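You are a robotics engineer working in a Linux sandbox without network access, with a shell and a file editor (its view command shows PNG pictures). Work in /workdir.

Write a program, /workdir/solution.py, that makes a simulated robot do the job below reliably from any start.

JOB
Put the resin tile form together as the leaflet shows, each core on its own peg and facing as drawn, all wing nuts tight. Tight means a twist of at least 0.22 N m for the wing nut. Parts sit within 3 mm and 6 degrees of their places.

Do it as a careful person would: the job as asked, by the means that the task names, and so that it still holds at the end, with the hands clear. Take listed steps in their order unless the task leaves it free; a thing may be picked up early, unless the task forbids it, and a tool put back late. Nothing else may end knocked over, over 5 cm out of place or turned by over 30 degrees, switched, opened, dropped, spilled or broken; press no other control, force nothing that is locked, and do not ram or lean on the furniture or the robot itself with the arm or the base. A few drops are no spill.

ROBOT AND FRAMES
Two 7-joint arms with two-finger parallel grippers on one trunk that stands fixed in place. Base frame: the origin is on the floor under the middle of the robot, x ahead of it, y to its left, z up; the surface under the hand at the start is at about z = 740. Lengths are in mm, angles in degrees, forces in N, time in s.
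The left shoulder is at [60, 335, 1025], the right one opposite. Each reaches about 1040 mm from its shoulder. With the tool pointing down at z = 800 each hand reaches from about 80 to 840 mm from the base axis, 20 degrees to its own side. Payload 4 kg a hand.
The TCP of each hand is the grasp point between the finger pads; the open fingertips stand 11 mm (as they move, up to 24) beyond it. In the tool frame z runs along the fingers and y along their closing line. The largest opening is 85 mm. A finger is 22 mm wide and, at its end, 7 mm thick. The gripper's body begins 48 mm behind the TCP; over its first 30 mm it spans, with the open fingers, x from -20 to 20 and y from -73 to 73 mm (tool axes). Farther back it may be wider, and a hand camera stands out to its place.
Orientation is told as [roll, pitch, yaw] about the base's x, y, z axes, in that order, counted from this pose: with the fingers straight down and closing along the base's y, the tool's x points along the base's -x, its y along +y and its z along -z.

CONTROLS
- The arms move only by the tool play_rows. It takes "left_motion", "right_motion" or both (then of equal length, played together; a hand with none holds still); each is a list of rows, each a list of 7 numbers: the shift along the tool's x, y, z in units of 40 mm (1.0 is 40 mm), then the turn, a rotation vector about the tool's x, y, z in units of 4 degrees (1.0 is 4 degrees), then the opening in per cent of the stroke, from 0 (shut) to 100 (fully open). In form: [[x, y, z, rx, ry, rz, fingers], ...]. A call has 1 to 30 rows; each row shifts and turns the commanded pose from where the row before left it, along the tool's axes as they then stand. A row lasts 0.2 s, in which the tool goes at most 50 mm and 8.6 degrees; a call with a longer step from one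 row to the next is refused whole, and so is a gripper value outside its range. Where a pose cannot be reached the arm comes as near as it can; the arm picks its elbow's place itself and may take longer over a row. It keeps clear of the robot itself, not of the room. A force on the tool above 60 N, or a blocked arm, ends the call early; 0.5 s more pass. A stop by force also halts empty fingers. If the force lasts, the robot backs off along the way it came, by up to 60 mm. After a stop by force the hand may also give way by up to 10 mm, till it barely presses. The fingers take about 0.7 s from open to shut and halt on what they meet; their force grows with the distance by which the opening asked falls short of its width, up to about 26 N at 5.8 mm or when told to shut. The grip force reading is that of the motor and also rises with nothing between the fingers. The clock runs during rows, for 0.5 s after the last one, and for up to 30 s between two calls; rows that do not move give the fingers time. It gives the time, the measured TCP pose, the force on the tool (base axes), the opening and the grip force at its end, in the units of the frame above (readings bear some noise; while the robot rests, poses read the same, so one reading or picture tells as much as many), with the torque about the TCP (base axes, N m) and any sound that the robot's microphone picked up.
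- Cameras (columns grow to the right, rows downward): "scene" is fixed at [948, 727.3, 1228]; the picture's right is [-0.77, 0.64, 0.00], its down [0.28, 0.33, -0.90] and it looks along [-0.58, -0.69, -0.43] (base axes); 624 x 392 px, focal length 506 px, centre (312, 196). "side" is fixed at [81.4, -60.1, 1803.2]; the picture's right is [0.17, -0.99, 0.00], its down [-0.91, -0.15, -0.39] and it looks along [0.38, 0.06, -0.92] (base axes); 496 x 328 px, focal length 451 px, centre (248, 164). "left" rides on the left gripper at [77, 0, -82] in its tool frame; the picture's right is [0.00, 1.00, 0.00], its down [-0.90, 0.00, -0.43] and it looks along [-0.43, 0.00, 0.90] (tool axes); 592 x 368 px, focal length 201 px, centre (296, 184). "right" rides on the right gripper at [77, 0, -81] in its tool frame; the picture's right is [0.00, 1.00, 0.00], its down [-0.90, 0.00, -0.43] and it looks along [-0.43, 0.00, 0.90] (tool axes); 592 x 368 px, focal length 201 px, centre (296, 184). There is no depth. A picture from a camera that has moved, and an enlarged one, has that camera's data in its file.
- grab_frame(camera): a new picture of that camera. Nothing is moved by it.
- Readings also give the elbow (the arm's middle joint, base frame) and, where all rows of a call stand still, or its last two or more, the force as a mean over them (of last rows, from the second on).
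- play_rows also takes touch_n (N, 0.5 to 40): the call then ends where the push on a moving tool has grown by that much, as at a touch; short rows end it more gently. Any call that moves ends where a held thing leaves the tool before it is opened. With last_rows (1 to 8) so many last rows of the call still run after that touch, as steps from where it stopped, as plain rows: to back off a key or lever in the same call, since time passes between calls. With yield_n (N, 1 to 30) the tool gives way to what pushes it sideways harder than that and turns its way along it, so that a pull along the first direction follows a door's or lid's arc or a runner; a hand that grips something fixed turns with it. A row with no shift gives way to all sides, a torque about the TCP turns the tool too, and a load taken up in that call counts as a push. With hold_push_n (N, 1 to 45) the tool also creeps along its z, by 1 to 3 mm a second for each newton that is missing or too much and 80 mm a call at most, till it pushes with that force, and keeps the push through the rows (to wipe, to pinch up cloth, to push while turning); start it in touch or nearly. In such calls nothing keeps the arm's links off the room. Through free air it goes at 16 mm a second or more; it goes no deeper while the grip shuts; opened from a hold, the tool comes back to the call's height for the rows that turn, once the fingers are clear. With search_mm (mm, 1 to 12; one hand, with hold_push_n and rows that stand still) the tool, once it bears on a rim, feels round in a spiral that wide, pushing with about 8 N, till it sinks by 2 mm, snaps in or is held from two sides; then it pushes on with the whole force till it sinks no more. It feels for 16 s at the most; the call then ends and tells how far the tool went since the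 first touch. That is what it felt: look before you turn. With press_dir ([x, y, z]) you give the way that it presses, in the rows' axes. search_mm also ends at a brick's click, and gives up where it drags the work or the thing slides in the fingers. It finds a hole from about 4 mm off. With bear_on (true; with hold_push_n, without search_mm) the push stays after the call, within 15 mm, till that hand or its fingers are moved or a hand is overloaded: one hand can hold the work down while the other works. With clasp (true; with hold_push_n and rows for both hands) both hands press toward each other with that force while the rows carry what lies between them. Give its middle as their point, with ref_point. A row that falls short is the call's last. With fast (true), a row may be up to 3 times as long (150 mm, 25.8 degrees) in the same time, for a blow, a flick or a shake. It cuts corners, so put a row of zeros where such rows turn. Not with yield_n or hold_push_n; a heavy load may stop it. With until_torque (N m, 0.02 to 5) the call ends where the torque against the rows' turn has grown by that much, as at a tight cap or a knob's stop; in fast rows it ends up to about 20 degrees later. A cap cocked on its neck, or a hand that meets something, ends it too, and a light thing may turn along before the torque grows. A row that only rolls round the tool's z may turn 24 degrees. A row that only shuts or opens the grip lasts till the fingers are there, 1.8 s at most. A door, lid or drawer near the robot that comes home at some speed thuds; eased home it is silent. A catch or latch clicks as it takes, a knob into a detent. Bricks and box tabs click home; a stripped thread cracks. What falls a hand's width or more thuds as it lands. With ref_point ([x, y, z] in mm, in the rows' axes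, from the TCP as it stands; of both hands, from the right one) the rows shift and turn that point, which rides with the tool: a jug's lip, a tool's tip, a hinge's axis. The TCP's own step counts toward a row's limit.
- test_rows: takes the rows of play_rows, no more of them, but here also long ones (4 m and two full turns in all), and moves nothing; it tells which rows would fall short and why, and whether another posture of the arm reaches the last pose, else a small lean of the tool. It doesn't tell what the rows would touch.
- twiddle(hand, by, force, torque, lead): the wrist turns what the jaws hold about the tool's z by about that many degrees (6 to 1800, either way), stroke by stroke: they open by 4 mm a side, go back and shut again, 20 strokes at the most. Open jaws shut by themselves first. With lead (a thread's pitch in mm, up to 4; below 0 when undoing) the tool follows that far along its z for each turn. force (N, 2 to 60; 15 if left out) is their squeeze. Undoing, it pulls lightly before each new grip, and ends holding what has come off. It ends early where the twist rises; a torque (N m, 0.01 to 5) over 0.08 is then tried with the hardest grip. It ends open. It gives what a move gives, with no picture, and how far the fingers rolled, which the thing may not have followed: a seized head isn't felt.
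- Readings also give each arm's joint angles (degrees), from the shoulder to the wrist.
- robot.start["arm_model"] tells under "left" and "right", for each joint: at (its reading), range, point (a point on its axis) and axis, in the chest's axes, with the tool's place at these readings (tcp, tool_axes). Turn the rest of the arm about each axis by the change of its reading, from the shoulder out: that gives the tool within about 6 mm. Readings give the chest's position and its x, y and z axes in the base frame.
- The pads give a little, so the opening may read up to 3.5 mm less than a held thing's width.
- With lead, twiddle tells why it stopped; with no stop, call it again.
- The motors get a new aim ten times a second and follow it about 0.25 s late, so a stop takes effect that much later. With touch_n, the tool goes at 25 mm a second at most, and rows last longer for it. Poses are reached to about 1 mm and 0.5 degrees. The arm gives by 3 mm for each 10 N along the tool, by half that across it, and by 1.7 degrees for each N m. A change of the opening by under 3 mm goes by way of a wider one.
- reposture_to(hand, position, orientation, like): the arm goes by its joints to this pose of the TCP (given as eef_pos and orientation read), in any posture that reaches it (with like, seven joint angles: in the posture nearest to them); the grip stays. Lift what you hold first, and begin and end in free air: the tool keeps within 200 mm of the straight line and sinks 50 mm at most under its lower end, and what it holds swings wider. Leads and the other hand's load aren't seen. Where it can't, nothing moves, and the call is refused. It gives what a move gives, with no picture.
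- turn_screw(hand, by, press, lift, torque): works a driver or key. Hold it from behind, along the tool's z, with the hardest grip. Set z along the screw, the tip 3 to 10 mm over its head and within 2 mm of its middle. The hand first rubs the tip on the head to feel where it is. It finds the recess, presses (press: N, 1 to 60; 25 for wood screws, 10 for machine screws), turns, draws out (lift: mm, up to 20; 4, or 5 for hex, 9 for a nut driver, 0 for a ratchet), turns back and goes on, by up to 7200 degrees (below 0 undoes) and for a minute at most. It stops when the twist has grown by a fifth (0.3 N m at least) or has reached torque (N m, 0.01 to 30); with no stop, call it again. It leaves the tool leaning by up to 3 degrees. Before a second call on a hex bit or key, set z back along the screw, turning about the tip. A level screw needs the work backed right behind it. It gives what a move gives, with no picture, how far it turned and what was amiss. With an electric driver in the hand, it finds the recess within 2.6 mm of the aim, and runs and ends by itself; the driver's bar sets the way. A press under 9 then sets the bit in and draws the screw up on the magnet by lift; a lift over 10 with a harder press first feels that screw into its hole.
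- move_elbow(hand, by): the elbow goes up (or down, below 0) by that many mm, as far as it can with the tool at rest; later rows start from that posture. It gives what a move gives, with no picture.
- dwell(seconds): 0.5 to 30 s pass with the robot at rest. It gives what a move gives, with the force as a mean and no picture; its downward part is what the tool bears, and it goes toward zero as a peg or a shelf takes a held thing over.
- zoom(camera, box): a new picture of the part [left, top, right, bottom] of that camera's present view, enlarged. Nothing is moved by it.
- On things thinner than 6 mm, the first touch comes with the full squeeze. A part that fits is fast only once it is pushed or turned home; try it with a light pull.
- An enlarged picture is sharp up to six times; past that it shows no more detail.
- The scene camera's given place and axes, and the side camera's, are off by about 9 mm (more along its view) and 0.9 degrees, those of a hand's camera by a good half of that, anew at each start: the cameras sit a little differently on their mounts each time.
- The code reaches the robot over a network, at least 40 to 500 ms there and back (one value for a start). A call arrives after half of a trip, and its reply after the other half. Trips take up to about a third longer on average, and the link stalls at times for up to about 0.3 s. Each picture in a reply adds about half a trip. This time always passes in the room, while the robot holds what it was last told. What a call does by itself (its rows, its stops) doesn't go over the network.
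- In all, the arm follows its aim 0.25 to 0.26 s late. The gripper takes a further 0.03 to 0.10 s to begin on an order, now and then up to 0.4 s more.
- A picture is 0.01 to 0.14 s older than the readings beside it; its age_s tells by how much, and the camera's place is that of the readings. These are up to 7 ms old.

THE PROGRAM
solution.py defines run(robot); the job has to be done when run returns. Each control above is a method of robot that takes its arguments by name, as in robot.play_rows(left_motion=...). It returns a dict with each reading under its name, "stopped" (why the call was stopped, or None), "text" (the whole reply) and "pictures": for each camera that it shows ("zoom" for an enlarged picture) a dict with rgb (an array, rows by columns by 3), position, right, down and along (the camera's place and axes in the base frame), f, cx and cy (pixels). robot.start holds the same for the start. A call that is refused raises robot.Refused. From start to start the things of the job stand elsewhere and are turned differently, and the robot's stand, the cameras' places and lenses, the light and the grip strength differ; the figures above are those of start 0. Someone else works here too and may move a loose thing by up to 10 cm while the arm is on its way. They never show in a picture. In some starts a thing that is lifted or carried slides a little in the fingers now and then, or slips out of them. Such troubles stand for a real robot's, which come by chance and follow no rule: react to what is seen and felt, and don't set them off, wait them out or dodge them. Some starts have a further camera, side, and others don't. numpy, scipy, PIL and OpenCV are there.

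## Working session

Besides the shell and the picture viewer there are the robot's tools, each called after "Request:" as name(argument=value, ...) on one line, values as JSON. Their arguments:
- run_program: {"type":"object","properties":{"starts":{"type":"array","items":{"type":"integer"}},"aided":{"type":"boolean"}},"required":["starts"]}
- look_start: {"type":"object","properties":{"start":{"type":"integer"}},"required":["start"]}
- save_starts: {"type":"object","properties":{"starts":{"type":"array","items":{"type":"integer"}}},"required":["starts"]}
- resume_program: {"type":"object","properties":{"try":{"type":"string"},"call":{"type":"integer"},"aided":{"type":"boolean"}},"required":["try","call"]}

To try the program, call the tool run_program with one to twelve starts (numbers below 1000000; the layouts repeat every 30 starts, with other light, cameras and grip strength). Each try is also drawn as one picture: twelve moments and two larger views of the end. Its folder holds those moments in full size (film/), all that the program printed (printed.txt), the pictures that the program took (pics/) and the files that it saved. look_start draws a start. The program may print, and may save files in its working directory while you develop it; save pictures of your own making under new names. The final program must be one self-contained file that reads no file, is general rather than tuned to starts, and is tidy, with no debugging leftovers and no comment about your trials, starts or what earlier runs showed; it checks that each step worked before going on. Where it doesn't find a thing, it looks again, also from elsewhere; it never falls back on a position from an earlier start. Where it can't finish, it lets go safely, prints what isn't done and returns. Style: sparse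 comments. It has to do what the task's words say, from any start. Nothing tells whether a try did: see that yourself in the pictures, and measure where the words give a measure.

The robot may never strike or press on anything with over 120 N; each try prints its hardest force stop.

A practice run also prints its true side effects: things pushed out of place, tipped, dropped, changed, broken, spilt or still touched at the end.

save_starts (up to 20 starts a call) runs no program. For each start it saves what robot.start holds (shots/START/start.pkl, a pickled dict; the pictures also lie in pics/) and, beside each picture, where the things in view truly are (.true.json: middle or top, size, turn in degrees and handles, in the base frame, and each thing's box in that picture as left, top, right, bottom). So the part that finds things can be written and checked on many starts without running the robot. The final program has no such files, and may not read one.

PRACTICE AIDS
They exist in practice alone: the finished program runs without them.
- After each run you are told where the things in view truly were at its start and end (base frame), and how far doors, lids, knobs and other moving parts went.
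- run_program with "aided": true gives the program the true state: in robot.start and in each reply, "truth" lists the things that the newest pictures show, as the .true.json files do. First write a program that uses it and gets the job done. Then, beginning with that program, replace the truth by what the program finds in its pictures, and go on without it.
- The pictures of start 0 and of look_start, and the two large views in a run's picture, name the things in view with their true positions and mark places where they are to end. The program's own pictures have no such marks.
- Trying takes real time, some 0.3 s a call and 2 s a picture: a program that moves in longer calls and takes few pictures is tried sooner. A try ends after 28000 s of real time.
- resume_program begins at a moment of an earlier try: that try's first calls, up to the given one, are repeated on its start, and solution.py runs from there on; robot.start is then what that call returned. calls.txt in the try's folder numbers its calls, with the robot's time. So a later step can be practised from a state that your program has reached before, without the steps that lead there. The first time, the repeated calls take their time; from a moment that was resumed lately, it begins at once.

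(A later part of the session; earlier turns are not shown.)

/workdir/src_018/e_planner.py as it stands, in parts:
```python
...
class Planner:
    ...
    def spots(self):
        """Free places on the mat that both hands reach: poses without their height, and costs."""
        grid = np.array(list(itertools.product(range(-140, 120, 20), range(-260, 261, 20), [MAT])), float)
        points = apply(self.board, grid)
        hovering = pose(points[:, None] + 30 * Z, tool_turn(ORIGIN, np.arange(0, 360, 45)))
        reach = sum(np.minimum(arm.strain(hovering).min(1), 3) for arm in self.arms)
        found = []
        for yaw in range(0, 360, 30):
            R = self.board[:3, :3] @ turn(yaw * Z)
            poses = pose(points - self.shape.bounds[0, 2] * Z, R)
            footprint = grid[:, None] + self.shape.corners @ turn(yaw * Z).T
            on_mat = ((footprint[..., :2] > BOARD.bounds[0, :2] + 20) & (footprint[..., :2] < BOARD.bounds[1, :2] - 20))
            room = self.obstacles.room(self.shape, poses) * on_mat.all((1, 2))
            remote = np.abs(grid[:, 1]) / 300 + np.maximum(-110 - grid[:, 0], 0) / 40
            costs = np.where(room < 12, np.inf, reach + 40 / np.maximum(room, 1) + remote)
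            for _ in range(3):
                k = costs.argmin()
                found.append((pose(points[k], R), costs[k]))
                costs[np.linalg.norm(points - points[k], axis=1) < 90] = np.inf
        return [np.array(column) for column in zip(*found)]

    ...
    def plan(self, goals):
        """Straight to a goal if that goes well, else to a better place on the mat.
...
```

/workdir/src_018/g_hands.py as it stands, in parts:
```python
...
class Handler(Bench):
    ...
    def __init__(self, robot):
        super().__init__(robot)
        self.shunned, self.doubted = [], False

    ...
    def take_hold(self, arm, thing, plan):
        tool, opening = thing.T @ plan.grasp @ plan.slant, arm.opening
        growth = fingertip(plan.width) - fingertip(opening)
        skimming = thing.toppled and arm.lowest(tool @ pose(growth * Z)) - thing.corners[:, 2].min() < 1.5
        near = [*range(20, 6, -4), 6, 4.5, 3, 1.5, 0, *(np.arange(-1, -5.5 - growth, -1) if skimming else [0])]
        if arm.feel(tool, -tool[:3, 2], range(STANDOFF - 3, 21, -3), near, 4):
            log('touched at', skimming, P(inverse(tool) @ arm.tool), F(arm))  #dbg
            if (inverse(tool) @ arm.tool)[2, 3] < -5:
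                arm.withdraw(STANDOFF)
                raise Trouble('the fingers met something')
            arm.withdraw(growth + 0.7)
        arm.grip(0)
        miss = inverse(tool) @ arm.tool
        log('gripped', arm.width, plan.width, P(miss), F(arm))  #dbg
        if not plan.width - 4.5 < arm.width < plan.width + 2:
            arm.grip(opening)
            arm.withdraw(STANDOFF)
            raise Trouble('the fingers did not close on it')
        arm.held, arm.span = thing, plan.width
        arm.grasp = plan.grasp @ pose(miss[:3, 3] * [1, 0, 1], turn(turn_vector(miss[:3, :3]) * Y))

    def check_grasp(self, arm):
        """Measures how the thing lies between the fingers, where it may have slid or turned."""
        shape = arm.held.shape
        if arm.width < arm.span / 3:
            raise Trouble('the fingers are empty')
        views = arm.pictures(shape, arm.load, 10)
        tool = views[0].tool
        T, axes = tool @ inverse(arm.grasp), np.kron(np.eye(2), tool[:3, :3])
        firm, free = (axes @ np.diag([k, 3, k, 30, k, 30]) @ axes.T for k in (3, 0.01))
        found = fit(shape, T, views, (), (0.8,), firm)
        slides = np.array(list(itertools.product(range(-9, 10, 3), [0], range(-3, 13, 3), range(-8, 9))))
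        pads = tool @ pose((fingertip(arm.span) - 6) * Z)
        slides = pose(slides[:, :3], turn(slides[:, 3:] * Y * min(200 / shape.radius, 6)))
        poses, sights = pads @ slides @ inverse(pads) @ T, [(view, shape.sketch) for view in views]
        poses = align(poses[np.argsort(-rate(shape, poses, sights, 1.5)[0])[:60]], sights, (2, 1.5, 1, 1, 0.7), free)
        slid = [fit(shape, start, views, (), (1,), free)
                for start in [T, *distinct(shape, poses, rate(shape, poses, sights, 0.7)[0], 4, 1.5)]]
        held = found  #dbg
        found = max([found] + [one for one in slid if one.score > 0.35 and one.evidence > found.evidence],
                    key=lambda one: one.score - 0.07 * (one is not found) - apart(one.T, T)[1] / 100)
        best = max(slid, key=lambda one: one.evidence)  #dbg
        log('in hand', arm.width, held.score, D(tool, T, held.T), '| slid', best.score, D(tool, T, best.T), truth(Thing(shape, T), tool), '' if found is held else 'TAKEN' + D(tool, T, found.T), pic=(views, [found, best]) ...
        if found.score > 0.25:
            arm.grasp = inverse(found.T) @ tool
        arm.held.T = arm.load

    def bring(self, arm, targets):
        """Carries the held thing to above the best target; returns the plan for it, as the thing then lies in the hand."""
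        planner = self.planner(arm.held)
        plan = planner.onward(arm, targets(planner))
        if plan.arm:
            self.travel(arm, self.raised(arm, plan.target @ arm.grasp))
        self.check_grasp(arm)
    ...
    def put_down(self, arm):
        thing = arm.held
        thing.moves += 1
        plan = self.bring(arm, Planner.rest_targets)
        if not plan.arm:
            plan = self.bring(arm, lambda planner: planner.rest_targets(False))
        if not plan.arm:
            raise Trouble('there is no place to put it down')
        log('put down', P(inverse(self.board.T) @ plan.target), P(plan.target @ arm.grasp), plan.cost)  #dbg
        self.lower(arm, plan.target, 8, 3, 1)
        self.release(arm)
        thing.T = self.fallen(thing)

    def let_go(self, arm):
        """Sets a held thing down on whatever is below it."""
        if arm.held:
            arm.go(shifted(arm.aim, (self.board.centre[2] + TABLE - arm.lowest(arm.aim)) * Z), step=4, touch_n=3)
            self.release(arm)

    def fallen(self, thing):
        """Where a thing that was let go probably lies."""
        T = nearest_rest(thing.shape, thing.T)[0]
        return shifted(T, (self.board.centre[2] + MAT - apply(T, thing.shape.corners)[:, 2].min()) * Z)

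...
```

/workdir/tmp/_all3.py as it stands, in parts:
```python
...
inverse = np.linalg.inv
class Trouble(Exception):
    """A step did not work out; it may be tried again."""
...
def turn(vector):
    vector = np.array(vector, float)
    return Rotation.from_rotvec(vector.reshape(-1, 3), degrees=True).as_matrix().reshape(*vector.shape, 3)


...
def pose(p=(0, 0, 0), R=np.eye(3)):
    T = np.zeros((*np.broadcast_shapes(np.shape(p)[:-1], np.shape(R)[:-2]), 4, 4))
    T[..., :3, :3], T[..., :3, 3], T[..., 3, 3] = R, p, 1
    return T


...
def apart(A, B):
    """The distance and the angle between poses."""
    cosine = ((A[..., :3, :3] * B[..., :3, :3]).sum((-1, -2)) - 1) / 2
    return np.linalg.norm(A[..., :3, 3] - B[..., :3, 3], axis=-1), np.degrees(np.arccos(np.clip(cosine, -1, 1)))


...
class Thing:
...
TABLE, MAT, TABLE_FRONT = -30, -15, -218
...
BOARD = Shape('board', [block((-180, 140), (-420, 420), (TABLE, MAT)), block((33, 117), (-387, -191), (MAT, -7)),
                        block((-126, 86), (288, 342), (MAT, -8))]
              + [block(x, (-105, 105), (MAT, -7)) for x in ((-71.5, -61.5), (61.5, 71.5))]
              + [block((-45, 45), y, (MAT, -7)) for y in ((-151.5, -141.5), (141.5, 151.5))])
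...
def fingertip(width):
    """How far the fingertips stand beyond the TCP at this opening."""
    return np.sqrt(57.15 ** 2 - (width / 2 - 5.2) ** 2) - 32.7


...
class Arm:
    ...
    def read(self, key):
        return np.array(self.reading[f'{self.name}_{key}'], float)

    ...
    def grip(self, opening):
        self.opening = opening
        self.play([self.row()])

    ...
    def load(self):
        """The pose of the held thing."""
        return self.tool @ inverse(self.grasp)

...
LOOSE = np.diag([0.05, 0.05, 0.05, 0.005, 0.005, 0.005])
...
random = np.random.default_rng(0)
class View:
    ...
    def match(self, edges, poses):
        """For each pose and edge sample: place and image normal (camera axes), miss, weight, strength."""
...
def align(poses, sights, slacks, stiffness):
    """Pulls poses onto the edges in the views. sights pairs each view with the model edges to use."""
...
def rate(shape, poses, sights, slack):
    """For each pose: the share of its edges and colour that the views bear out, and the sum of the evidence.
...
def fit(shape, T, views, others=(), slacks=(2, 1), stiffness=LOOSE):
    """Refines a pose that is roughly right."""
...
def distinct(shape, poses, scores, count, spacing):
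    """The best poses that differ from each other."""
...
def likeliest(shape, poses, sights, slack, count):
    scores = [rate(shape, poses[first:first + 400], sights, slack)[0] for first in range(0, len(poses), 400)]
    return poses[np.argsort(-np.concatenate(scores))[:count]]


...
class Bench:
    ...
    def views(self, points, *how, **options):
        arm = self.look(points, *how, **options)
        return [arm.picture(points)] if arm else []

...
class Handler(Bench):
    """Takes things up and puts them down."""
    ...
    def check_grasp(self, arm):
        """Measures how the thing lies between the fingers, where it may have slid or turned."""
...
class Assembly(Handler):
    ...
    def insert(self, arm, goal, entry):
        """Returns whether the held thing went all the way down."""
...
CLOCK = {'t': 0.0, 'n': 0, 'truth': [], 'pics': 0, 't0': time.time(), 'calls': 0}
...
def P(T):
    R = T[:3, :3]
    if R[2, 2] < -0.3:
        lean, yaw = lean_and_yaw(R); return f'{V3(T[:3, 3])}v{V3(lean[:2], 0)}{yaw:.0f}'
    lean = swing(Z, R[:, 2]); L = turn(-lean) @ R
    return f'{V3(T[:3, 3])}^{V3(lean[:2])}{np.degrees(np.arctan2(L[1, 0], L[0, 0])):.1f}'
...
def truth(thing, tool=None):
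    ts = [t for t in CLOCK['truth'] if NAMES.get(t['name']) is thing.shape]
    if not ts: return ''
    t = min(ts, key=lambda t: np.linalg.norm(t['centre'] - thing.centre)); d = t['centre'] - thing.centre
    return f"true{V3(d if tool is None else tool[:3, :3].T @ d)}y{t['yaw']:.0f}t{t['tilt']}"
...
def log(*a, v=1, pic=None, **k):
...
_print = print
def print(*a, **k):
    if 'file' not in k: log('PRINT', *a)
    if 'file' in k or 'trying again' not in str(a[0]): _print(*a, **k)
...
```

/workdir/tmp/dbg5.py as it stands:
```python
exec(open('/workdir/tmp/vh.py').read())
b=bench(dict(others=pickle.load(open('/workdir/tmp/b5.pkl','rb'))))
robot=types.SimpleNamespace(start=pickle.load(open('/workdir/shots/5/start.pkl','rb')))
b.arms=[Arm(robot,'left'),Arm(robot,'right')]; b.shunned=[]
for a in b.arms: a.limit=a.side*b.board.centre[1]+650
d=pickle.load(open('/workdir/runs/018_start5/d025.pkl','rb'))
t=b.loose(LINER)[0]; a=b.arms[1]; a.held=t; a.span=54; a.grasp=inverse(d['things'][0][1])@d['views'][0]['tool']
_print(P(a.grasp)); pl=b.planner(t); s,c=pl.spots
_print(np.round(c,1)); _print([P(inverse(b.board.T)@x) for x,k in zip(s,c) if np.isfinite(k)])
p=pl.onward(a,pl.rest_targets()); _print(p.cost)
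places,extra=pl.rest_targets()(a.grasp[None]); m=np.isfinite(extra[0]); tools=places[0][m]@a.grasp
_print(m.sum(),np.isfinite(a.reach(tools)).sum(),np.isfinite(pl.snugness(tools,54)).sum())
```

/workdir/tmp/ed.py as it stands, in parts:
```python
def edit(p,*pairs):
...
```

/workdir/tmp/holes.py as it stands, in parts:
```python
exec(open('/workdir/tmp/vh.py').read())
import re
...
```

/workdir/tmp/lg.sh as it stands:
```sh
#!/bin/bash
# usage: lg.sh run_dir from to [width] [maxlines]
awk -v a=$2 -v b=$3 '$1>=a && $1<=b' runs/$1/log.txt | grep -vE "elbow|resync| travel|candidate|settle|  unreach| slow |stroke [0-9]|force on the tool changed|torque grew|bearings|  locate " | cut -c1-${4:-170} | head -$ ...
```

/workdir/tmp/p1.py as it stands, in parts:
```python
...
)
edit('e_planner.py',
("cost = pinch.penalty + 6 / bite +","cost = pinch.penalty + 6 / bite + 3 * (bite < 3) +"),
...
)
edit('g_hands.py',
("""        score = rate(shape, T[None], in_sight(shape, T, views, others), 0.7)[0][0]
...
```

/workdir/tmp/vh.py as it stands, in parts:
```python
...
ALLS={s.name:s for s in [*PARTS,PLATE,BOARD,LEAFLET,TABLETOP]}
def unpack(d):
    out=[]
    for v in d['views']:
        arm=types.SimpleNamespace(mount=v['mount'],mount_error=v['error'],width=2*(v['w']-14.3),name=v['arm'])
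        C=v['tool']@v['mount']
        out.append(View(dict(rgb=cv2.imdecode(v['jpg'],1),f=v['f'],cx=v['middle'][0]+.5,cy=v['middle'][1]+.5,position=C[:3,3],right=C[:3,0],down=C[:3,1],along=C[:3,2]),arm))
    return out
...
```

```bash
cd /workdir; python tmp/dbg5.py; grep -n "" runs/018_start5/log.txt | sed -n 30,100p | cut -c1-190 | grep -v "travel\|candidate\|settle\|bearings" | head -60; ls runs/018_start5 | head -80 | tr '\n' ' '
```

```text
[52.0 -1.3 20.4]v[6 28]178
[inf inf inf inf inf inf inf inf inf inf inf inf inf inf inf inf inf inf inf inf inf inf inf inf inf inf inf inf inf inf inf inf inf inf inf inf]
[]
inf
0 0 0
30:42     elbow [199.00 132.00 1368.00] [56.00 35.00 29.00 97.00 -35.00 25.00 -13.00] [230.00 34.00 -89.00 18.00] off 7.24
32:47     elbow [107.00 370.00 1444.00] [-36.00 9.00 -12.00 101.00 2.00 71.00 114.00] [200.00 75.00 92.00 66.00] off 44.36
34:51     elbow [342.00 -313.00 1335.00] [5.00 43.00 -39.00 62.00 30.00 68.00 125.00] [104.00 68.00 -126.00 56.00] off 1.18
36:54     elbow [340.00 -215.00 1314.00] [23.00 47.00 -29.00 63.00 48.00 71.00 122.00] [104.00 73.00 -122.00 38.00] off 0.22
38:59     elbow [214.00 -416.00 1410.00] [-28.00 25.00 -34.00 99.00 -20.00 46.00 55.00] [215.00 44.00 -42.00 44.00] off 0.99
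40:63     elbow [222.00 -63.00 1309.00] [61.00 47.00 36.00 69.00 -5.00 69.00 -38.00] [117.00 80.00 69.00 44.00] off 29.11
42:67     elbow [206.00 -192.00 1394.00] [45.00 28.00 21.00 107.00 -26.00 18.00 -11.00] [183.00 31.00 89.00 14.00] off 5.72
43:67 calibrated 10 [662.6 -49.3 770.0]^[0.0 0.0]0.1 ([-2.3 1.8 -2.6]^[0.1 0.5]-0.1 [-0.8 0.0 0.6]^[0.4 -0.5]0.4)
44:67 resid [0.12 0.13 0.18]
46:73     elbow [96.00 -385.00 1441.00] [-52.00 10.00 -32.00 100.00 5.00 72.00 109.00] [205.00 75.00 -92.00 66.00] off 51.86
48:76     elbow [175.00 417.00 1420.00] [-35.00 20.00 -10.00 65.00 3.00 96.00 116.00] [119.00 97.00 103.00 71.00] off 1.15
50:80     elbow [396.00 402.00 1265.00] [-11.00 55.00 -8.00 18.00 8.00 87.00 98.00] [13.00 86.00 94.00 64.00] off 1.32
52:84     elbow [333.00 311.00 1346.00] [6.00 40.00 12.00 35.00 12.00 84.00 33.00] [35.00 90.00 21.00 45.00] off 3.95
54:88     elbow [87.00 334.00 1444.00] [7.00 4.00 10.00 122.00 -2.00 34.00 4.00] [98.00 42.00 -36.00 33.00] off 0.91
56:91     elbow [88.00 333.00 1445.00] [7.00 4.00 2.00 106.00 -4.00 51.00 72.00] [182.00 55.00 43.00 48.00] off 0.80
58:94     elbow [271.00 312.00 1389.00] [6.00 30.00 5.00 68.00 -6.00 62.00 75.00] [124.00 65.00 54.00 55.00] off 1.30
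60:98     elbow [398.00 252.00 1265.00] [14.00 55.00 2.00 18.00 -4.00 87.00 77.00] [8.00 88.00 72.00 67.00] off 1.64
62:102     elbow [289.00 250.00 1370.00] [21.00 35.00 -12.00 55.00 7.00 90.00 149.00] [84.00 92.00 139.00 69.00] off 0.72
64:106     elbow [111.00 350.00 1440.00] [-15.00 7.00 12.00 102.00 -2.00 71.00 118.00] [200.00 75.00 92.00 66.00] off 2.01
66:110     elbow [343.00 -282.00 1329.00] [11.00 44.00 -49.00 51.00 32.00 96.00 133.00] [68.00 94.00 -138.00 68.00] off 2.32
67:112   raised elbow right 38.15 15.16 (0.24 0.14) (2.43 0.14) None t: 112.5
68:left_eef_pos: [379.8, 479.0, 1029.6]
69:left_orientation: [-0.1, 0.1, 89.9]
70:left_ft_force: [0.
72:116     elbow [310.00 -260.00 1358.00] [16.00 38.00 -3.00 54.00 0.00 68.00 72.00] [74.00 71.00 -59.00 59.00] off 1.12
74:119     elbow [271.00 -306.00 1388.00] [8.00 30.00 2.00 68.00 -4.00 62.00 70.00] [117.00 66.00 -52.00 56.00] off 1.81
76:122     elbow [153.00 -325.00 1438.00] [8.00 13.00 -2.00 75.00 0.00 92.00 79.00] [148.00 95.00 -62.00 72.00] off 1.21
78:126     elbow [146.00 -344.00 1436.00] [-6.00 12.00 3.00 76.00 -1.00 92.00 99.00] [151.00 95.00 -80.00 72.00] off 0.53
80:129     elbow [356.00 -352.00 1322.00] [-4.00 45.00 6.00 38.00 -8.00 77.00 83.00] [38.00 79.00 -71.00 65.00] off 0.81
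82:133     elbow [346.00 -319.00 1333.00] [3.00 42.00 26.00 34.00 1.00 85.00 28.00] [28.00 91.00 -15.00 45.00] off 0.99
84:137     elbow [101.00 -333.00 1444.00] [5.00 6.00 25.00 120.00 -9.00 36.00 26.00] [116.00 42.00 18.00 34.00] off 0.50
86:140     elbow [116.00 -345.00 1443.00] [-9.00 7.00 32.00 105.00 -12.00 50.00 47.00] [191.00 53.00 -11.00 47.00] off 0.77
88:143     elbow [274.00 -364.00 1384.00] [-7.00 31.00 30.00 72.00 -22.00 62.00 39.00] [132.00 63.00 -6.00 53.00] off 1.53
89:143 board [662.8 -49.5 770.0]^[0.0 0.0]0.1 [966.8 -73.8 877.2]^[0.9 -60.2]-89.0
91:143 found liner [642.2 265.7 766.5]^[0.2 0.0]-179.9 0.44 338.70
98:143 found wall [642.4 145.5 772.5]^[-0.7 -0.1]0.1 0.82 2826.75
100:143 found wall [642.3 197.6 772.6]^[-0.5 -0.1]0.1 0.83 2583.63
calls.txt d001.jpg d001.pkl d002.jpg d002.pkl d004.jpg d004.pkl d005.jpg d005.pkl d006.jpg d006.pkl d007.jpg d007.pkl d008.jpg d008.pkl d009.jpg d009.pkl d010.jpg d010.pkl d011.jpg d011.pkl d012.jpg d012.pkl d013.jpg d013.pkl d014.jpg d014.pkl d015.jpg d015.pkl d016.jpg d016.pkl d017.jpg d017.pkl d018.jpg d018.pkl d019.jpg d019.pkl d020.jpg d020.pkl d021.jpg d021.pkl d022.jpg d022.pkl d023.jpg d023.pkl d024.jpg d024.pkl d025.jpg d025.pkl d026.jpg d026.pkl d027.jpg d027.pkl d028.jpg d028.pkl d029.jpg d029.pkl d030.jpg d030.pkl d031.jpg d031.pkl d032.jpg d032.pkl d033.jpg d033.pkl d034.jpg d034.pkl d035.jpg d035.pkl d036.jpg d036.pkl d037.jpg d037.pkl d038.jpg d038.pkl d039.jpg d039.pkl d040.jpg d040.pkl d041.jpg 
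```

```bash
cd /workdir; tmp/lg.sh 018_start5 140 330 200 50
```

```text
143 board [662.8 -49.5 770.0]^[0.0 0.0]0.1 [966.8 -73.8 877.2]^[0.9 -60.2]-89.0
143 found liner [642.2 265.7 766.5]^[0.2 0.0]-179.9 0.44 338.70
143 found wall [642.4 145.5 772.5]^[-0.7 -0.1]0.1 0.82 2826.75
143 found wall [642.3 197.6 772.6]^[-0.5 -0.1]0.1 0.83 2583.63
143 found red core [766.9 -215.0 775.8]^[0.2 -0.8]176.7 0.81 348.24
143 found green core [506.7 -37.4 775.0]^[0.1 -0.4]-105.2 0.47 56.60
143 found yellow core [500.0 -508.7 760.7]^[-0.0 0.1]-81.0 0.84 139.07
143 found blue core [800.7 -135.1 775.9]^[-0.1 -0.6]-110.8 0.79 284.10
143 found clamp bar [681.4 379.5 756.0]^[-24.2 0.5]18.7 0.73 931.80
143 found clamp bar [517.5 48.6 759.4]^[0.4 -0.9]-113.6 0.81 660.77
143 found divider [738.0 -295.6 767.2]^[3.6 -0.2]0.3 0.81 337.28
143 found divider [738.3 -421.8 767.3]^[3.5 -0.0]0.2 0.85 297.11
143 found divider [738.2 -379.6 767.2]^[3.7 -0.1]0.2 0.84 298.23
143 found divider [737.7 -253.9 766.9]^[1.7 -0.3]0.1 0.77 317.30
143 found divider [738.0 -338.4 767.5]^[0.6 -0.2]0.2 0.77 297.06
143 found wing nut [572.8 -253.9 764.0]^[-0.8 -0.1]-73.0 0.51 250.53
143 found wing nut [469.2 -375.3 747.5]^[8.9 -89.5]-82.4 0.58 181.73
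143 found wing nut [564.7 -516.5 753.4]^[1.6 -10.2]-81.0 0.40 35.47
143 found wing nut [814.2 -411.4 752.1]^[-16.0 31.8]35.6 0.33 22.54
143 ===== liner [0.00 0.00 4.00] 0
184 located liner [642.3 265.8 766.0]^[0.0 -0.0]-179.9 0.71 moved (0.56 0.22) true[-0.3 -0.8 0.0]y0t0 #4
184 plan left 2.88 3 grasp [-3.6 0.0 20.5]v[0 -10]0 54 tool [645.9 265.8 786.5]v[-0 10]-180
194 last look 0.98 (0.10 0.00) true[-0.2 -0.7 0.0]y0t0 #5
201 gripped 53.90 54 [0.0 -0.8 -2.0]^[-0.1 0.1]0.2 F[-0.8 0.1 0.3]T[-0.01 -0.04 0.01]
211 in hand 53.30 0.44 [1.5 0.5 -1.5][0.2 1.2 0.2] | slid 0.97 [0.2 0.8 3.1][0.4 4.7 -0.2] true[0.1 0.5 3.1]y90t5 TAKEN[0.2 0.8 3.1][0.4 4.7 -0.2] #6
211 goal 3 0.47 [661.6 -42.9 799.1]v[-15 -0]-90
215   stop call 128 stopped in row 1 (left hand): the held thing left the tool; the commanded pose is now the measured one
215 PRINT liner: stopped in row 1 (left hand): the held thing left the tool; the commanded pose is now the measured one; trying again
215 ===== liner [0.00 0.00 4.00] 1
224 located liner [675.6 -46.5 788.5]^[-0.1 26.6]-93.0 0.97 moved (33.34 26.81) true[-0.6 -0.5 -0.5]y87t27 #7
234 located liner [675.5 -46.5 789.0]^[-0.0 26.9]-93.0 0.97 moved (0.54 0.28) true[-0.5 -0.5 -1.0]y87t27 #8
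234 plan right 7.68 3 grasp [12.0 0.0 20.9]v[0 30]180 54 tool [681.8 -58.3 809.0]v[30 15]78
251 last look 0.89 (0.13 0.01) true[-0.5 -0.4 -1.0]y87t27 #9
259 gripped 25.30 54 [-3.1 1.7 -8.5]^[0.6 -0.0]-0.5 F[-2.5 -1.2 9.6]T[-0.06 0.85 0.51]
262 PRINT liner: the fingers did not close on it; trying again
262 ===== liner [0.00 0.00 4.00] 2
271 located liner [693.4 -47.0 783.6]^[0.4 20.6]-91.3 0.95 moved (18.73 6.49) true[-0.4 0.0 -0.6]y89t21 #10
282 located liner [693.6 -46.9 783.6]^[0.4 20.6]-91.3 0.96 moved (0.17 0.08) true[-0.6 -0.1 -0.6]y89t21 #11
282 plan right 7.41 3 grasp [52.0 0.0 20.9]v[-0 30]180 54 tool [697.1 -99.0 804.0]v[30 10]81
292 last look 0.86 (0.05 0.01) true[-0.5 -0.0 -0.6]y89t21 #12
300 gripped 54.70 54 [-0.7 -0.4 0.6]^[0.3 0.4]-0.0 F[1.3 -0.5 0.6]T[0.00 0.02 -0.01]
304   stop call 182 stopped in row 7 (right hand): the held thing left the tool; the commanded pose is now the measured one
304 PRINT liner: stopped in row 7 (right hand): the held thing left the tool; the commanded pose is now the measured one; trying again
304 ===== liner [0.00 0.00 4.00] 3
313 located liner [689.5 -52.3 784.5]^[0.4 22.5]-91.3 0.97 moved (26.40 22.64) true[-0.5 -0.7 -0.5]y89t23 #13
324 located liner [689.5 -52.4 784.5]^[0.5 22.4]-91.3 0.93 moved (0.05 0.12) true[-0.5 -0.6 -0.5]y89t23 #14
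324 plan right 7.79 3 grasp [52.0 0.0 20.9]v[-0 30]180 54 tool [693.7 -104.4 804.7]v[30 11]81
```

View /workdir/shots/5/pics/000_scene.png

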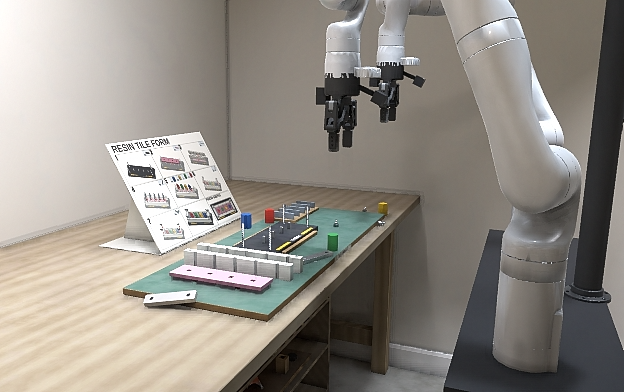

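```bash
cd /workdir; tmp/lg.sh 018_start5 324 520 220 40
```

```text
324 located liner [689.5 -52.4 784.5]^[0.5 22.4]-91.3 0.93 moved (0.05 0.12) true[-0.5 -0.6 -0.5]y89t23 #14
324 plan right 7.79 3 grasp [52.0 0.0 20.9]v[-0 30]180 54 tool [693.7 -104.4 804.7]v[30 11]81
335 last look 0.79 (0.09 0.02) true[-0.5 -0.5 -0.5]y89t23 #15
343 gripped 54.80 54 [-0.5 0.2 1.0]^[0.3 -0.2]0.3 F[-0.3 0.2 0.9]T[-0.04 -0.01 -0.02]
347 in hand 54.80 0.22 [-0.1 -0.5 -0.6][-0.3 0.2 0.1] | slid 0.37 [-11.6 1.0 -5.9][-0.2 -10.8 0.1] true[-0.4 4.5 -0.7]y94t7  #16
347 goal 3 2.87 [662.7 -100.4 794.2]v[30 0]90
355 lowered True at [0.6 0.3 19.9]^[0.1 0.4]0.1 F[-0.6 1.1 0.7]T[0.02 0.00 -0.05]
364   stop call 216 stopped in row 3 (right hand): it sank and bears again, or is held from two sides; the commanded pose is now the measured one
364 searched [-0.7 4.9 18.2]^[-0.0 -0.5]-1.1 F[0.4 -0.4 -0.4]T[0.00 0.05 0.00] stopped in row 3 (right hand): it sank and bears again, or is held from two sides; the commanded pose is now the measured one
367 in hand 54.80 0.23 [-0.1 -0.2 -1.0][-0.3 -0.2 0.2] | slid 0.37 [-9.8 1.3 -4.8][-0.4 -9.1 -0.1] true[-0.4 4.4 -0.5]y94t7  #17
367 goal 3 2.87 [662.7 -100.4 794.2]v[30 0]90
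375 lowered True at [-0.4 0.3 19.4]^[-0.0 0.2]0.2 F[1.0 -0.7 0.7]T[0.03 -0.02 -0.02]
382   stop call 226 stopped in row 3 (right hand): it sank and bears again, or is held from two sides; the commanded pose is now the measured one
382 searched [1.4 0.3 18.8]^[1.0 0.1]-1.8 F[-0.4 0.4 -0.3]T[-0.05 -0.01 0.00] stopped in row 3 (right hand): it sank and bears again, or is held from two sides; the commanded pose is now the measured one
386 in hand 54.20 0.18 [0.6 1.1 -1.0][-0.2 -0.3 0.0] | slid 0.42 [-6.0 1.1 -6.1][-0.6 -7.6 -0.6] true[-1.7 3.5 -1.6]y93t7 TAKEN[-6.0 1.1 -6.1][-0.6 -7.6 -0.6] #18
386 in hand 54.20 0.33 [-0.3 -0.0 0.1][-0.1 0.0 0.0] | slid 0.45 [2.8 2.8 6.1][-2.4 5.2 -1.4] true[4.2 2.3 4.3]y93t7  #19
386 in hand 54.20 0.33 [-0.1 0.0 0.2][-0.1 -0.0 0.1] | slid 0.45 [3.1 2.7 6.0][-2.4 5.2 -1.4] true[4.5 2.3 4.2]y93t7  #20
386 PRINT liner: there is no place to put it down; trying again
386 ===== liner [0.00 0.00 4.00] 4
394 in hand 54.20 0.33 [-0.1 0.0 0.1][-0.1 -0.0 0.1] | slid 0.46 [3.3 2.7 5.8][-2.4 5.3 -1.4] true[4.6 2.3 4.1]y93t7  #21
394 in hand 54.20 0.37 [0.0 -0.0 0.0][-0.1 0.0 0.1] | slid 0.59 [3.5 2.6 5.6][-2.4 5.3 -1.4] true[4.7 2.3 4.0]y93t7 TAKEN[3.5 2.6 5.6][-2.4 5.3 -1.4] #22
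394 PRINT liner: there is no place to put it down; trying again
394 ===== liner [0.00 0.00 4.00] 5
401 in hand 54.20 0.53 [0.2 -0.2 -0.2][-0.7 0.1 0.4] | slid 0.57 [0.4 -0.3 -0.4][-1.5 0.2 0.8] true[1.2 -0.4 -1.6]y93t7  #23
401 in hand 54.20 0.54 [0.3 -0.2 -0.3][-0.7 0.1 0.4] | slid 0.57 [0.5 -0.3 -0.5][-1.3 0.1 0.7] true[1.0 -0.2 -1.5]y93t7  #24
401 PRINT liner: there is no place to put it down; trying again
401 ===== liner [0.00 0.00 4.00] 6
409 in hand 54.20 0.58 [0.3 -0.2 -0.2][-0.8 0.1 0.4] | slid 0.61 [0.4 -0.3 -0.4][-1.3 0.2 0.7] true[0.7 -0.0 -1.2]y93t7  #25
409 in hand 54.20 0.62 [0.3 -0.1 -0.2][-0.7 0.1 0.4] | slid 0.63 [0.3 -0.2 -0.3][-1.0 0.1 0.5] true[0.4 0.2 -0.9]y93t7  #26
409 PRINT liner: there is no place to put it down; trying again
409 ===== liner [0.00 0.00 4.00] 7
416 in hand 54.20 0.61 [0.1 -0.1 -0.1][-0.5 0.1 0.3] | slid 0.61 [0.1 -0.1 -0.2][-0.7 0.1 0.4] true[0.2 0.3 -0.7]y93t7  #27
416 in hand 54.20 0.62 [0.1 -0.0 -0.1][-0.3 0.0 0.2] | slid 0.62 [0.1 -0.0 -0.1][-0.3 0.0 0.2] true[0.1 0.4 -0.6]y93t7  #28
416 PRINT liner: there is no place to put it down; trying again
416 ===== liner [0.00 0.00 4.00] 8
423 in hand 54.20 0.62 [0.0 -0.0 0.0][-0.1 0.0 0.1] | slid 0.62 [0.0 -0.0 -0.0][-0.2 0.1 0.1] true[0.0 0.4 -0.5]y93t7  #29
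423 in hand 54.20 0.62 [0.0 -0.0 -0.0][-0.1 0.0 0.0] | slid 0.62 [0.0 -0.0 -0.0][-0.1 0.0 0.1] true[0.0 0.5 -0.5]y93t7  #30
423 PRINT liner: there is no place to put it down; trying again
423 ===== liner [0.00 0.00 4.00] 9
430 in hand 54.20 0.78 [0.0 -0.0 -0.0][-0.0 0.0 0.0] | slid 0.78 [0.0 -0.0 -0.0][-0.1 0.0 0.0] true[-0.0 0.5 -0.5]y93t7  #31
```

```bash
cd /workdir; python - <<'E'
import re,glob,collections
for f in sorted(glob.glob('runs/018_start*/log.txt')):
    cur=None;out=[]
    for l in open(f):
        m=re.match(r'\d+ ===== (.*) \[',l)
        if m: cur=m.group(1)
        m=re.match(r'\d+ in hand [\d.]+ ([\d.]+) .*slid ([\d.]+) .*#(\d+)',l)
        if m and max(float(m.group(1)),float(m.group(2)))<0.55: out.append(f"{cur[:6]}#{m.group(3)}:{m.group(1)}/{m.group(2)}")
    print(f.split('/')[1],len(out),' '.join(out[:14]))
E
```

```text
018_start10 0 
018_start16 0 
018_start18 0 
018_start19 0 
018_start20 3 wall#19:0.45/0.46 wall#20:0.47/0.52 wall#21:0.47/0.47
018_start23 1 wing n#85:0.44/0.47
018_start24 0 
018_start25 0 
018_start26 0 
018_start5 6 liner#16:0.22/0.37 liner#17:0.23/0.37 liner#18:0.18/0.42 liner#19:0.33/0.45 liner#20:0.33/0.45 liner#21:0.33/0.46
```

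```bash
cd /workdir; python - <<'E'
import sys; sys.path.insert(0,'/workdir/tmp'); from ed import edit
edit('g_hands.py',
(("        slides = np.array(list(itertools.product(range(-9, 10, 3), [0]", "        best = max(slid, key"),
'''        held = found  #dbg
        pads, sights = tool @ pose((fingertip(arm.span) - 6) * Z), [(view, shape.sketch) for view in views]
        pitches = np.arange(-8, 9) * min(200 / shape.radius, 6)
        slides = np.array(list(itertools.product(range(-9, 10, 3), [0], range(-3, 13, 3), [0], pitches, [0])))
        skews = random.uniform([-6, -2, -3, -10, -10, -8], [6, 2, 9, 10, 10, 8], (4000, 6))
        for steps, stiffness, least in ((slides, free, 0.35), (skews, LOOSE, 0.6)):
            poses = pads @ pose(steps[:, :3], turn(steps[:, 3:])) @ inverse(pads) @ T
            poses = align(likeliest(shape, poses, sights, 1.5, 60), sights, (2, 1.5, 1, 1, 0.7), stiffness)
            slid = [fit(shape, start, views, (), (1,), stiffness)
                    for start in [T, *distinct(shape, poses, rate(shape, poses, sights, 0.7)[0], 4, 1.5)]]
            found = max([found] + [one for one in slid if one.score > least and one.evidence > found.evidence],
                        key=lambda one: one.score - 0.07 * (one is not found) - apart(one.T, T)[1] / 100)
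            if found.score > 0.5:
                break
'''))
E
sed -n 62,95p src/g_hands.py; cat tmp/ed.py
```

```text
        if not plan.width - 4.5 < arm.width < plan.width + 2:
            arm.grip(opening)
            arm.withdraw(STANDOFF)
            raise Trouble('the fingers did not close on it')
        arm.held, arm.span = thing, plan.width
        arm.grasp = plan.grasp @ pose(miss[:3, 3] * [1, 0, 1], turn(turn_vector(miss[:3, :3]) * Y))

    def check_grasp(self, arm):
        """Measures how the thing lies between the fingers, where it may have slid or turned."""
        shape = arm.held.shape
        if arm.width < arm.span / 3:
            raise Trouble('the fingers are empty')
        views = arm.pictures(shape, arm.load, 10)
        tool = views[0].tool
        T, axes = tool @ inverse(arm.grasp), np.kron(np.eye(2), tool[:3, :3])
        firm, free = (axes @ np.diag([k, 3, k, 30, k, 30]) @ axes.T for k in (3, 0.01))
        found = fit(shape, T, views, (), (0.8,), firm)
        held = found  #dbg
        pads, sights = tool @ pose((fingertip(arm.span) - 6) * Z), [(view, shape.sketch) for view in views]
        pitches = np.arange(-8, 9) * min(200 / shape.radius, 6)
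        slides = np.array(list(itertools.product(range(-9, 10, 3), [0], range(-3, 13, 3), [0], pitches, [0])))
        skews = random.uniform([-6, -2, -3, -10, -10, -8], [6, 2, 9, 10, 10, 8], (4000, 6))
        for steps, stiffness, least in ((slides, free, 0.35), (skews, LOOSE, 0.6)):
            poses = pads @ pose(steps[:, :3], turn(steps[:, 3:])) @ inverse(pads) @ T
            poses = align(likeliest(shape, poses, sights, 1.5, 60), sights, (2, 1.5, 1, 1, 0.7), stiffness)
            slid = [fit(shape, start, views, (), (1,), stiffness)
                    for start in [T, *distinct(shape, poses, rate(shape, poses, sights, 0.7)[0], 4, 1.5)]]
            found = max([found] + [one for one in slid if one.score > least and one.evidence > found.evidence],
                        key=lambda one: one.score - 0.07 * (one is not found) - apart(one.T, T)[1] / 100)
            if found.score > 0.5:
                break
        best = max(slid, key=lambda one: one.evidence)  #dbg
        log('in hand', arm.width, held.score, D(tool, T, held.T), '| slid', best.score, D(tool, T, best.T), truth(Thing(shape, T), tool), '' if found is held else 'TAKEN' + D(tool, T, found.T), pic=(views, [found, best]))  #dbg
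        if found.score > 0.25:
def edit(p,*pairs):
    p='/workdir/src/'+p; s=open(p).read()
    for a,b in pairs:
        if isinstance(a,tuple):
            i=s.index(a[0]); j=s.index(a[1],i) if a[1] else len(s); s=s[:i]+b+s[j:]
        else:
            assert s.count(a)==1,(p,a,s.count(a)); s=s.replace(a,b)
    open(p,'w').write(s)
```

```bash
cd /workdir; cat > tmp/cg.py <<'E'
exec(open('/workdir/tmp/vh.py').read())
LOGF=sys.stdout
KEEP=False
for spec in sys.argv[1:]:
    d=pickle.load(open('/workdir/runs/'+spec,'rb')); views=unpack(d); name,T=d['things'][0]
    CLOCK['truth']=d['truth']
    tool=views[0].tool; shape=ALLS[name]
    w=views[0].arm.width
    arm=types.SimpleNamespace(held=Thing(shape,T),width=w,span=w,grasp=inverse(T)@tool,load=T,pictures=lambda *a:views)
    t=time.time(); Handler.check_grasp(None,arm); T2=tool@inverse(arm.grasp)
    _print(spec,'%.1fs'%(time.time()-t),P(T2),truth(Thing(shape,T2)))
E
python tmp/cg.py 018_start5/d016.pkl 018_start5/d017.pkl 018_start20/d019.pkl 018_start20/d021.pkl 018_start23/d085.pkl | cut -c1-250
```

```text
0 in hand 55.00 0.23 [0.0 -0.1 0.0][-0.3 0.0 0.1] | slid 0.68 [-0.7 4.5 0.4][-8.3 -0.2 -0.2] true[-0.3 4.9 -0.2]y94t7 TAKEN[-0.7 4.5 0.4][-8.3 -0.2 -0.2] #1
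018_start5/d016.pkl 0.8s [658.4 -48.4 868.7]^[-0.2 7.4]-85.9 true[-0.4 -0.6 0.3]y94t7
0 in hand 55.00 0.23 [-0.1 -0.5 0.1][-0.2 -0.0 0.3] | slid 0.68 [-0.8 4.0 0.6][-7.9 -0.3 -0.0] true[-0.3 4.7 0.5]y94t7 TAKEN[-0.8 4.0 0.6][-7.9 -0.3 -0.0] #2
018_start5/d017.pkl 0.7s [659.7 -48.5 872.2]^[0.2 7.2]-86.2 true[-0.7 -0.5 -0.2]y94t7
0 in hand 16.00 0.46 [-0.2 0.0 0.2][-0.0 -0.1 0.0] | slid 0.65 [7.6 -1.0 2.1][3.6 1.7 -0.0] true[0.9 0.9 0.6]y-90t0 TAKEN[7.6 -1.0 2.1][3.6 1.7 -0.0] #3
018_start20/d019.pkl 0.7s [528.9 -55.8 886.5]^[-1.5 -3.6]-90.0 true[-1.9 6.8 1.5]y-90t0
0 in hand 16.00 0.47 [0.0 0.0 -0.0][-0.0 0.0 -0.0] | slid 0.65 [7.8 -1.0 1.8][3.7 1.7 -0.0] true[0.7 1.4 0.1]y-90t0 TAKEN[7.8 -1.0 1.8][3.7 1.7 -0.0] #4
018_start20/d021.pkl 0.7s [529.3 -57.2 885.3]^[-1.8 -3.6]-90.5 true[-2.3 7.2 1.7]y-90t0
0 in hand 33.00 0.45 [-0.1 -0.3 0.0][0.0 0.0 -0.0] | slid 0.83 [0.1 -0.4 -0.1][12.8 1.8 -0.4] true[-0.7 1.2 0.0]y-90t13 TAKEN[0.0 -0.4 -0.0][12.6 1.8 -0.6] #5
018_start23/d085.pkl 0.3s [480.7 222.5 859.1]^[12.7 -1.7]89.8 true[-0.7 -1.5 -0.1]y-90t13
```

```bash
cd /workdir; grep -n "#1[5-9]$\|#2[0-3]$" runs/018_start20/log.txt | cut -c1-220; python - <<'E'
import cv2,numpy as np
a=cv2.imread('/workdir/runs/018_start20/d019.jpg'); b=cv2.imread('/tmp/d003.jpg')
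cv2.imwrite('/workdir/tmp/v.jpg',np.vstack([a,b]))
E
```

```text
294:420 in hand 16.00 0.80 [0.0 -0.0 0.1][0.0 -0.0 0.0] | slid 0.80 [0.0 -0.0 0.1][-0.0 -0.0 -0.0] true[0.7 -0.2 -0.2]y90t1  #15
301:436 confirm 0.91 [1.1 -0.8 0.0]^[0.0 0.0]0.0 true[-0.4 0.3 0.6]y90t0 #16
311:452 located wall [542.4 197.7 771.3]^[0.0 0.0]0.0 0.91 moved (0.66 0.44) true[-0.4 -0.7 0.7]y0t0 #17
315:464 last look 0.92 (0.08 0.00) true[-0.5 -0.7 0.7]y0t0 #18
320:482 in hand 15.80 0.45 [-1.5 0.4 -0.6][0.0 0.0 -0.0] | slid 0.46 [-1.7 0.4 -0.3][0.0 -0.1 -0.0] true[-0.6 1.3 -0.0]y-90t0  #19
329:496 in hand 15.80 0.47 [-0.1 -0.1 0.0][-0.0 0.1 0.0] | slid 0.52 [-0.1 -0.2 0.1][0.4 0.2 0.0] true[0.7 0.8 -0.6]y-90t0  #20
338:510 in hand 15.80 0.47 [0.0 0.0 -0.0][-0.0 0.1 -0.0] | slid 0.47 [-0.0 -0.1 0.0][0.3 0.0 -0.0] true[0.7 1.4 0.0]y-90t0  #21
347:533 confirm 0.95 [-0.0 -1.0 0.0]^[0.0 0.0]-0.1 true[-0.7 -1.0 0.6]y-90t0 #22
356:546 form [-0.8 0.1 0.0]^[-0.0 0.0]-0.1 0.86 #23
```

View /workdir/tmp/v.jpg

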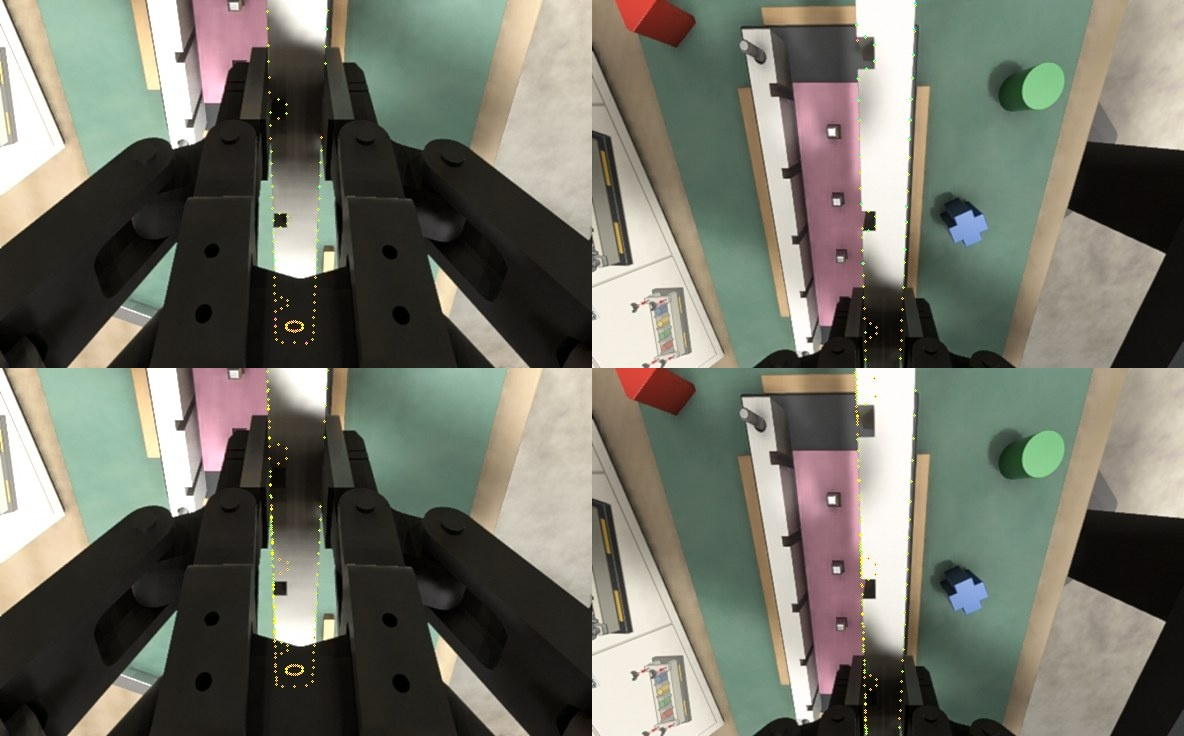

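```bash
cd /workdir; python - <<'E'
import sys; sys.path.insert(0,'/workdir/tmp'); from ed import edit
edit('g_hands.py',
("for steps, stiffness, least in ((slides, free, 0.35), (skews, LOOSE, 0.6)):","for steps, stiffness, margin in ((slides, free, 0.07), (skews, LOOSE, 0.22)):"),
("if one.score > least and one.evidence","if one.score > 0.35 and one.evidence"),
("one.score - 0.07 * (one is not found)","one.score - margin * (one is not found)"))
E
python tmp/cg.py 018_start5/d016.pkl 018_start5/d017.pkl 018_start20/d019.pkl 018_start20/d021.pkl 018_start23/d085.pkl | grep "^018" | cut -c1-250
grep -h "put down" runs/01[5-8]_start*/log.txt | awk '{print $4,$5,$NF}' | tr -d '[' | awk '{printf "(%d,%d c%.0f) ", $1,$2,$3}'
```

```text
018_start5/d016.pkl 0.8s [658.4 -48.4 868.7]^[-0.2 7.4]-85.9 true[-0.4 -0.6 0.3]y94t7
018_start5/d017.pkl 0.7s [659.7 -48.5 872.2]^[0.2 7.2]-86.2 true[-0.7 -0.5 -0.2]y94t7
018_start20/d019.pkl 0.7s [527.9 -48.0 888.4]^[0.2 0.0]-90.0 true[-0.9 -1.0 -0.4]y-90t0
018_start20/d021.pkl 0.7s [528.4 -49.3 887.1]^[-0.0 0.1]-90.5 true[-1.4 -0.7 -0.1]y-90t0
018_start23/d085.pkl 0.3s [480.7 222.5 859.1]^[12.7 -1.7]89.8 true[-0.7 -1.5 -0.1]y-90t13
(-140,0 c3) (-140,0 c1) (-140,0 c16) (-120,-200 c4) (-80,-240 c22) (-140,0 c6) (-140,0 c22) (-140,60 c1) (-20,200 c2) (-60,220 c2) (-60,220 c2) (-140,0 c6) (100,-20 c2) (-120,-20 c1) (-120,-20 c1) (-140,-20 c17) (-140,-20 c6) (-140,-20 c3) (-140,-180 c23) (-140,-20 c4) (-140,-20 c1) (-140,120 c8) (-140,-20 c5) (-140,0 c1) (-140,0 c1) (-140,140 c7) (-140,0 c5) (-140,-100 c12) (-140,0 c2) (-140,0 c3) (-120,60 c2) (-140,160 c16) (-120,-180 c6) (-140,-160 c4) (-140,-60 c1) (-140,0 c1) (-140,0 c6) (-140,0 c1) (-140,0 c1) (-140,0 c1) (-140,0 c1) (-140,0 c1) (-140,0 c1) (-140,0 c1) (-140,0 c1) (-140,0 c1) (-140,0 c1) (-140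,0 c1) (-140,0 c1) (-60,200 c2) (-60,200 c3) (-140,0 c1) (-140,0 c1) (-140,0 c2) (-140,0 c1) (-140,60 c1) (-100,-220 c22) (-100,-220 c6) (-100,-220 c5) (-120,0 c2) (-120,0 c2) (-120,0 c1) (-120,0 c1) (-120,0 c1) (-120,0 c1) (-120,0 c2) (-100,180 c2) (-100,200 c2) (-100,200 c2) (-100,-180 c2) (-60,-240 c5) (-100,-200 c22) (-100,-220 c5) (-100,200 c2) (-100,-220 c4) (-100,200 c2) (-100,200 c2) (-80,200 c2) (-120,-180 c6) 
```

```bash
cd /workdir; python - <<'E'
import sys; sys.path.insert(0,'/workdir/tmp'); from ed import edit
edit('e_planner.py',
("range(-140, 120, 20), range(-260, 261, 20), [MAT])), float)","range(-150, 120, 15), range(-380, 381, 20), [MAT])), float)"),
(("            footprint = grid[:, None]","            for _ in range(3):"),
'''            footprint = (grid[:, None] + self.shape.corners @ turn(yaw * Z).T - BOARD.bounds.mean(0))[..., :2]
            inset = (np.ptp(BOARD.bounds, axis=0)[:2] / 2 - np.abs(footprint)).min((1, 2))
            room = self.obstacles.room(self.shape, poses)
            remote = np.abs(grid[:, 1]) / 300 + np.maximum(-110 - grid[:, 0], 0) / 40 + np.maximum(20 - inset, 0) / 3
            costs = np.where((room < 1) | (inset < 2), np.inf, reach + 40 / np.maximum(room, 3) + remote)
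'''))
edit('g_hands.py',
(("        if not plan.arm:\n            raise Trouble('there is no place","        log('put down'"),
'''        if not plan.arm:
            return self.let_go(arm)
'''),
("        arm.held, arm.span = thing, plan.width\n","        arm.held, arm.span, self.stalls = thing, plan.width, 0\n"),
("self.shunned, self.doubted = [], False","self.shunned, self.doubted, self.stalls = [], False, 0"),
('''                arm.grip(0)
                if arm.width < arm.span / 3:
                    arm.held.T = arm.load
                    arm.held.T, arm.held = self.fallen(arm.held), None
                else:
                    self.put_down(arm)''','''                arm.grip(0)
                self.stalls += 1
                if arm.width < arm.span / 3:
                    arm.held.T = arm.load
                    arm.held.T, arm.held = self.fallen(arm.held), None
                elif self.stalls < 3:
                    self.put_down(arm)
                else:
                    self.let_go(arm)'''))
E
time python tmp/dbg5.py
```

```text
[52.0 -1.3 20.4]v[6 28]178
[19.9 22.9  inf  inf  inf  inf  7.3  inf  inf  5.9  6.8  8.4 12.8  inf  inf  inf  inf  inf 19.9 22.9  inf  inf  inf  inf  7.3  inf  inf  5.9  6.8  8.4 12.8  inf  inf  inf  inf  inf]
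['[-60.0 380.0 -15.0]^[0.0 -0.0]0.0', '[30.0 380.0 -15.0]^[0.0 -0.0]0.0', '[-60.0 -280.0 -15.0]^[0.0 -0.0]60.0', '[-30.0 -280.0 -15.0]^[0.0 -0.0]90.0', '[-105.0 -40.0 -15.0]^[0.0 -0.0]90.0', '[-135.0 -140.0 -15.0]^[0.0 -0.0]90.0', '[-90.0 -300.0 -15.0]^[0.0 -0.0]120.0', '[-60.0 380.0 -15.0]^[0.0 -0.0]180.0', '[30.0 380.0 -15.0]^[0.0 -0.0]180.0', '[-60.0 -280.0 -15.0]^[0.0 -0.0]-120.0', '[-30.0 -280.0 -15.0]^[0.0 -0.0]-90.0', '[-105.0 -40.0 -15.0]^[0.0 -0.0]-90.0', '[-135.0 -140.0 -15.0]^[0.0 -0.0]-90.0', '[-90.0 -300.0 -15.0]^[0.0 -0.0]-60.0']
6.755428542045289
126 87 100
real	0m2.459s
user	0m2.467s
sys	0m0.192s
```

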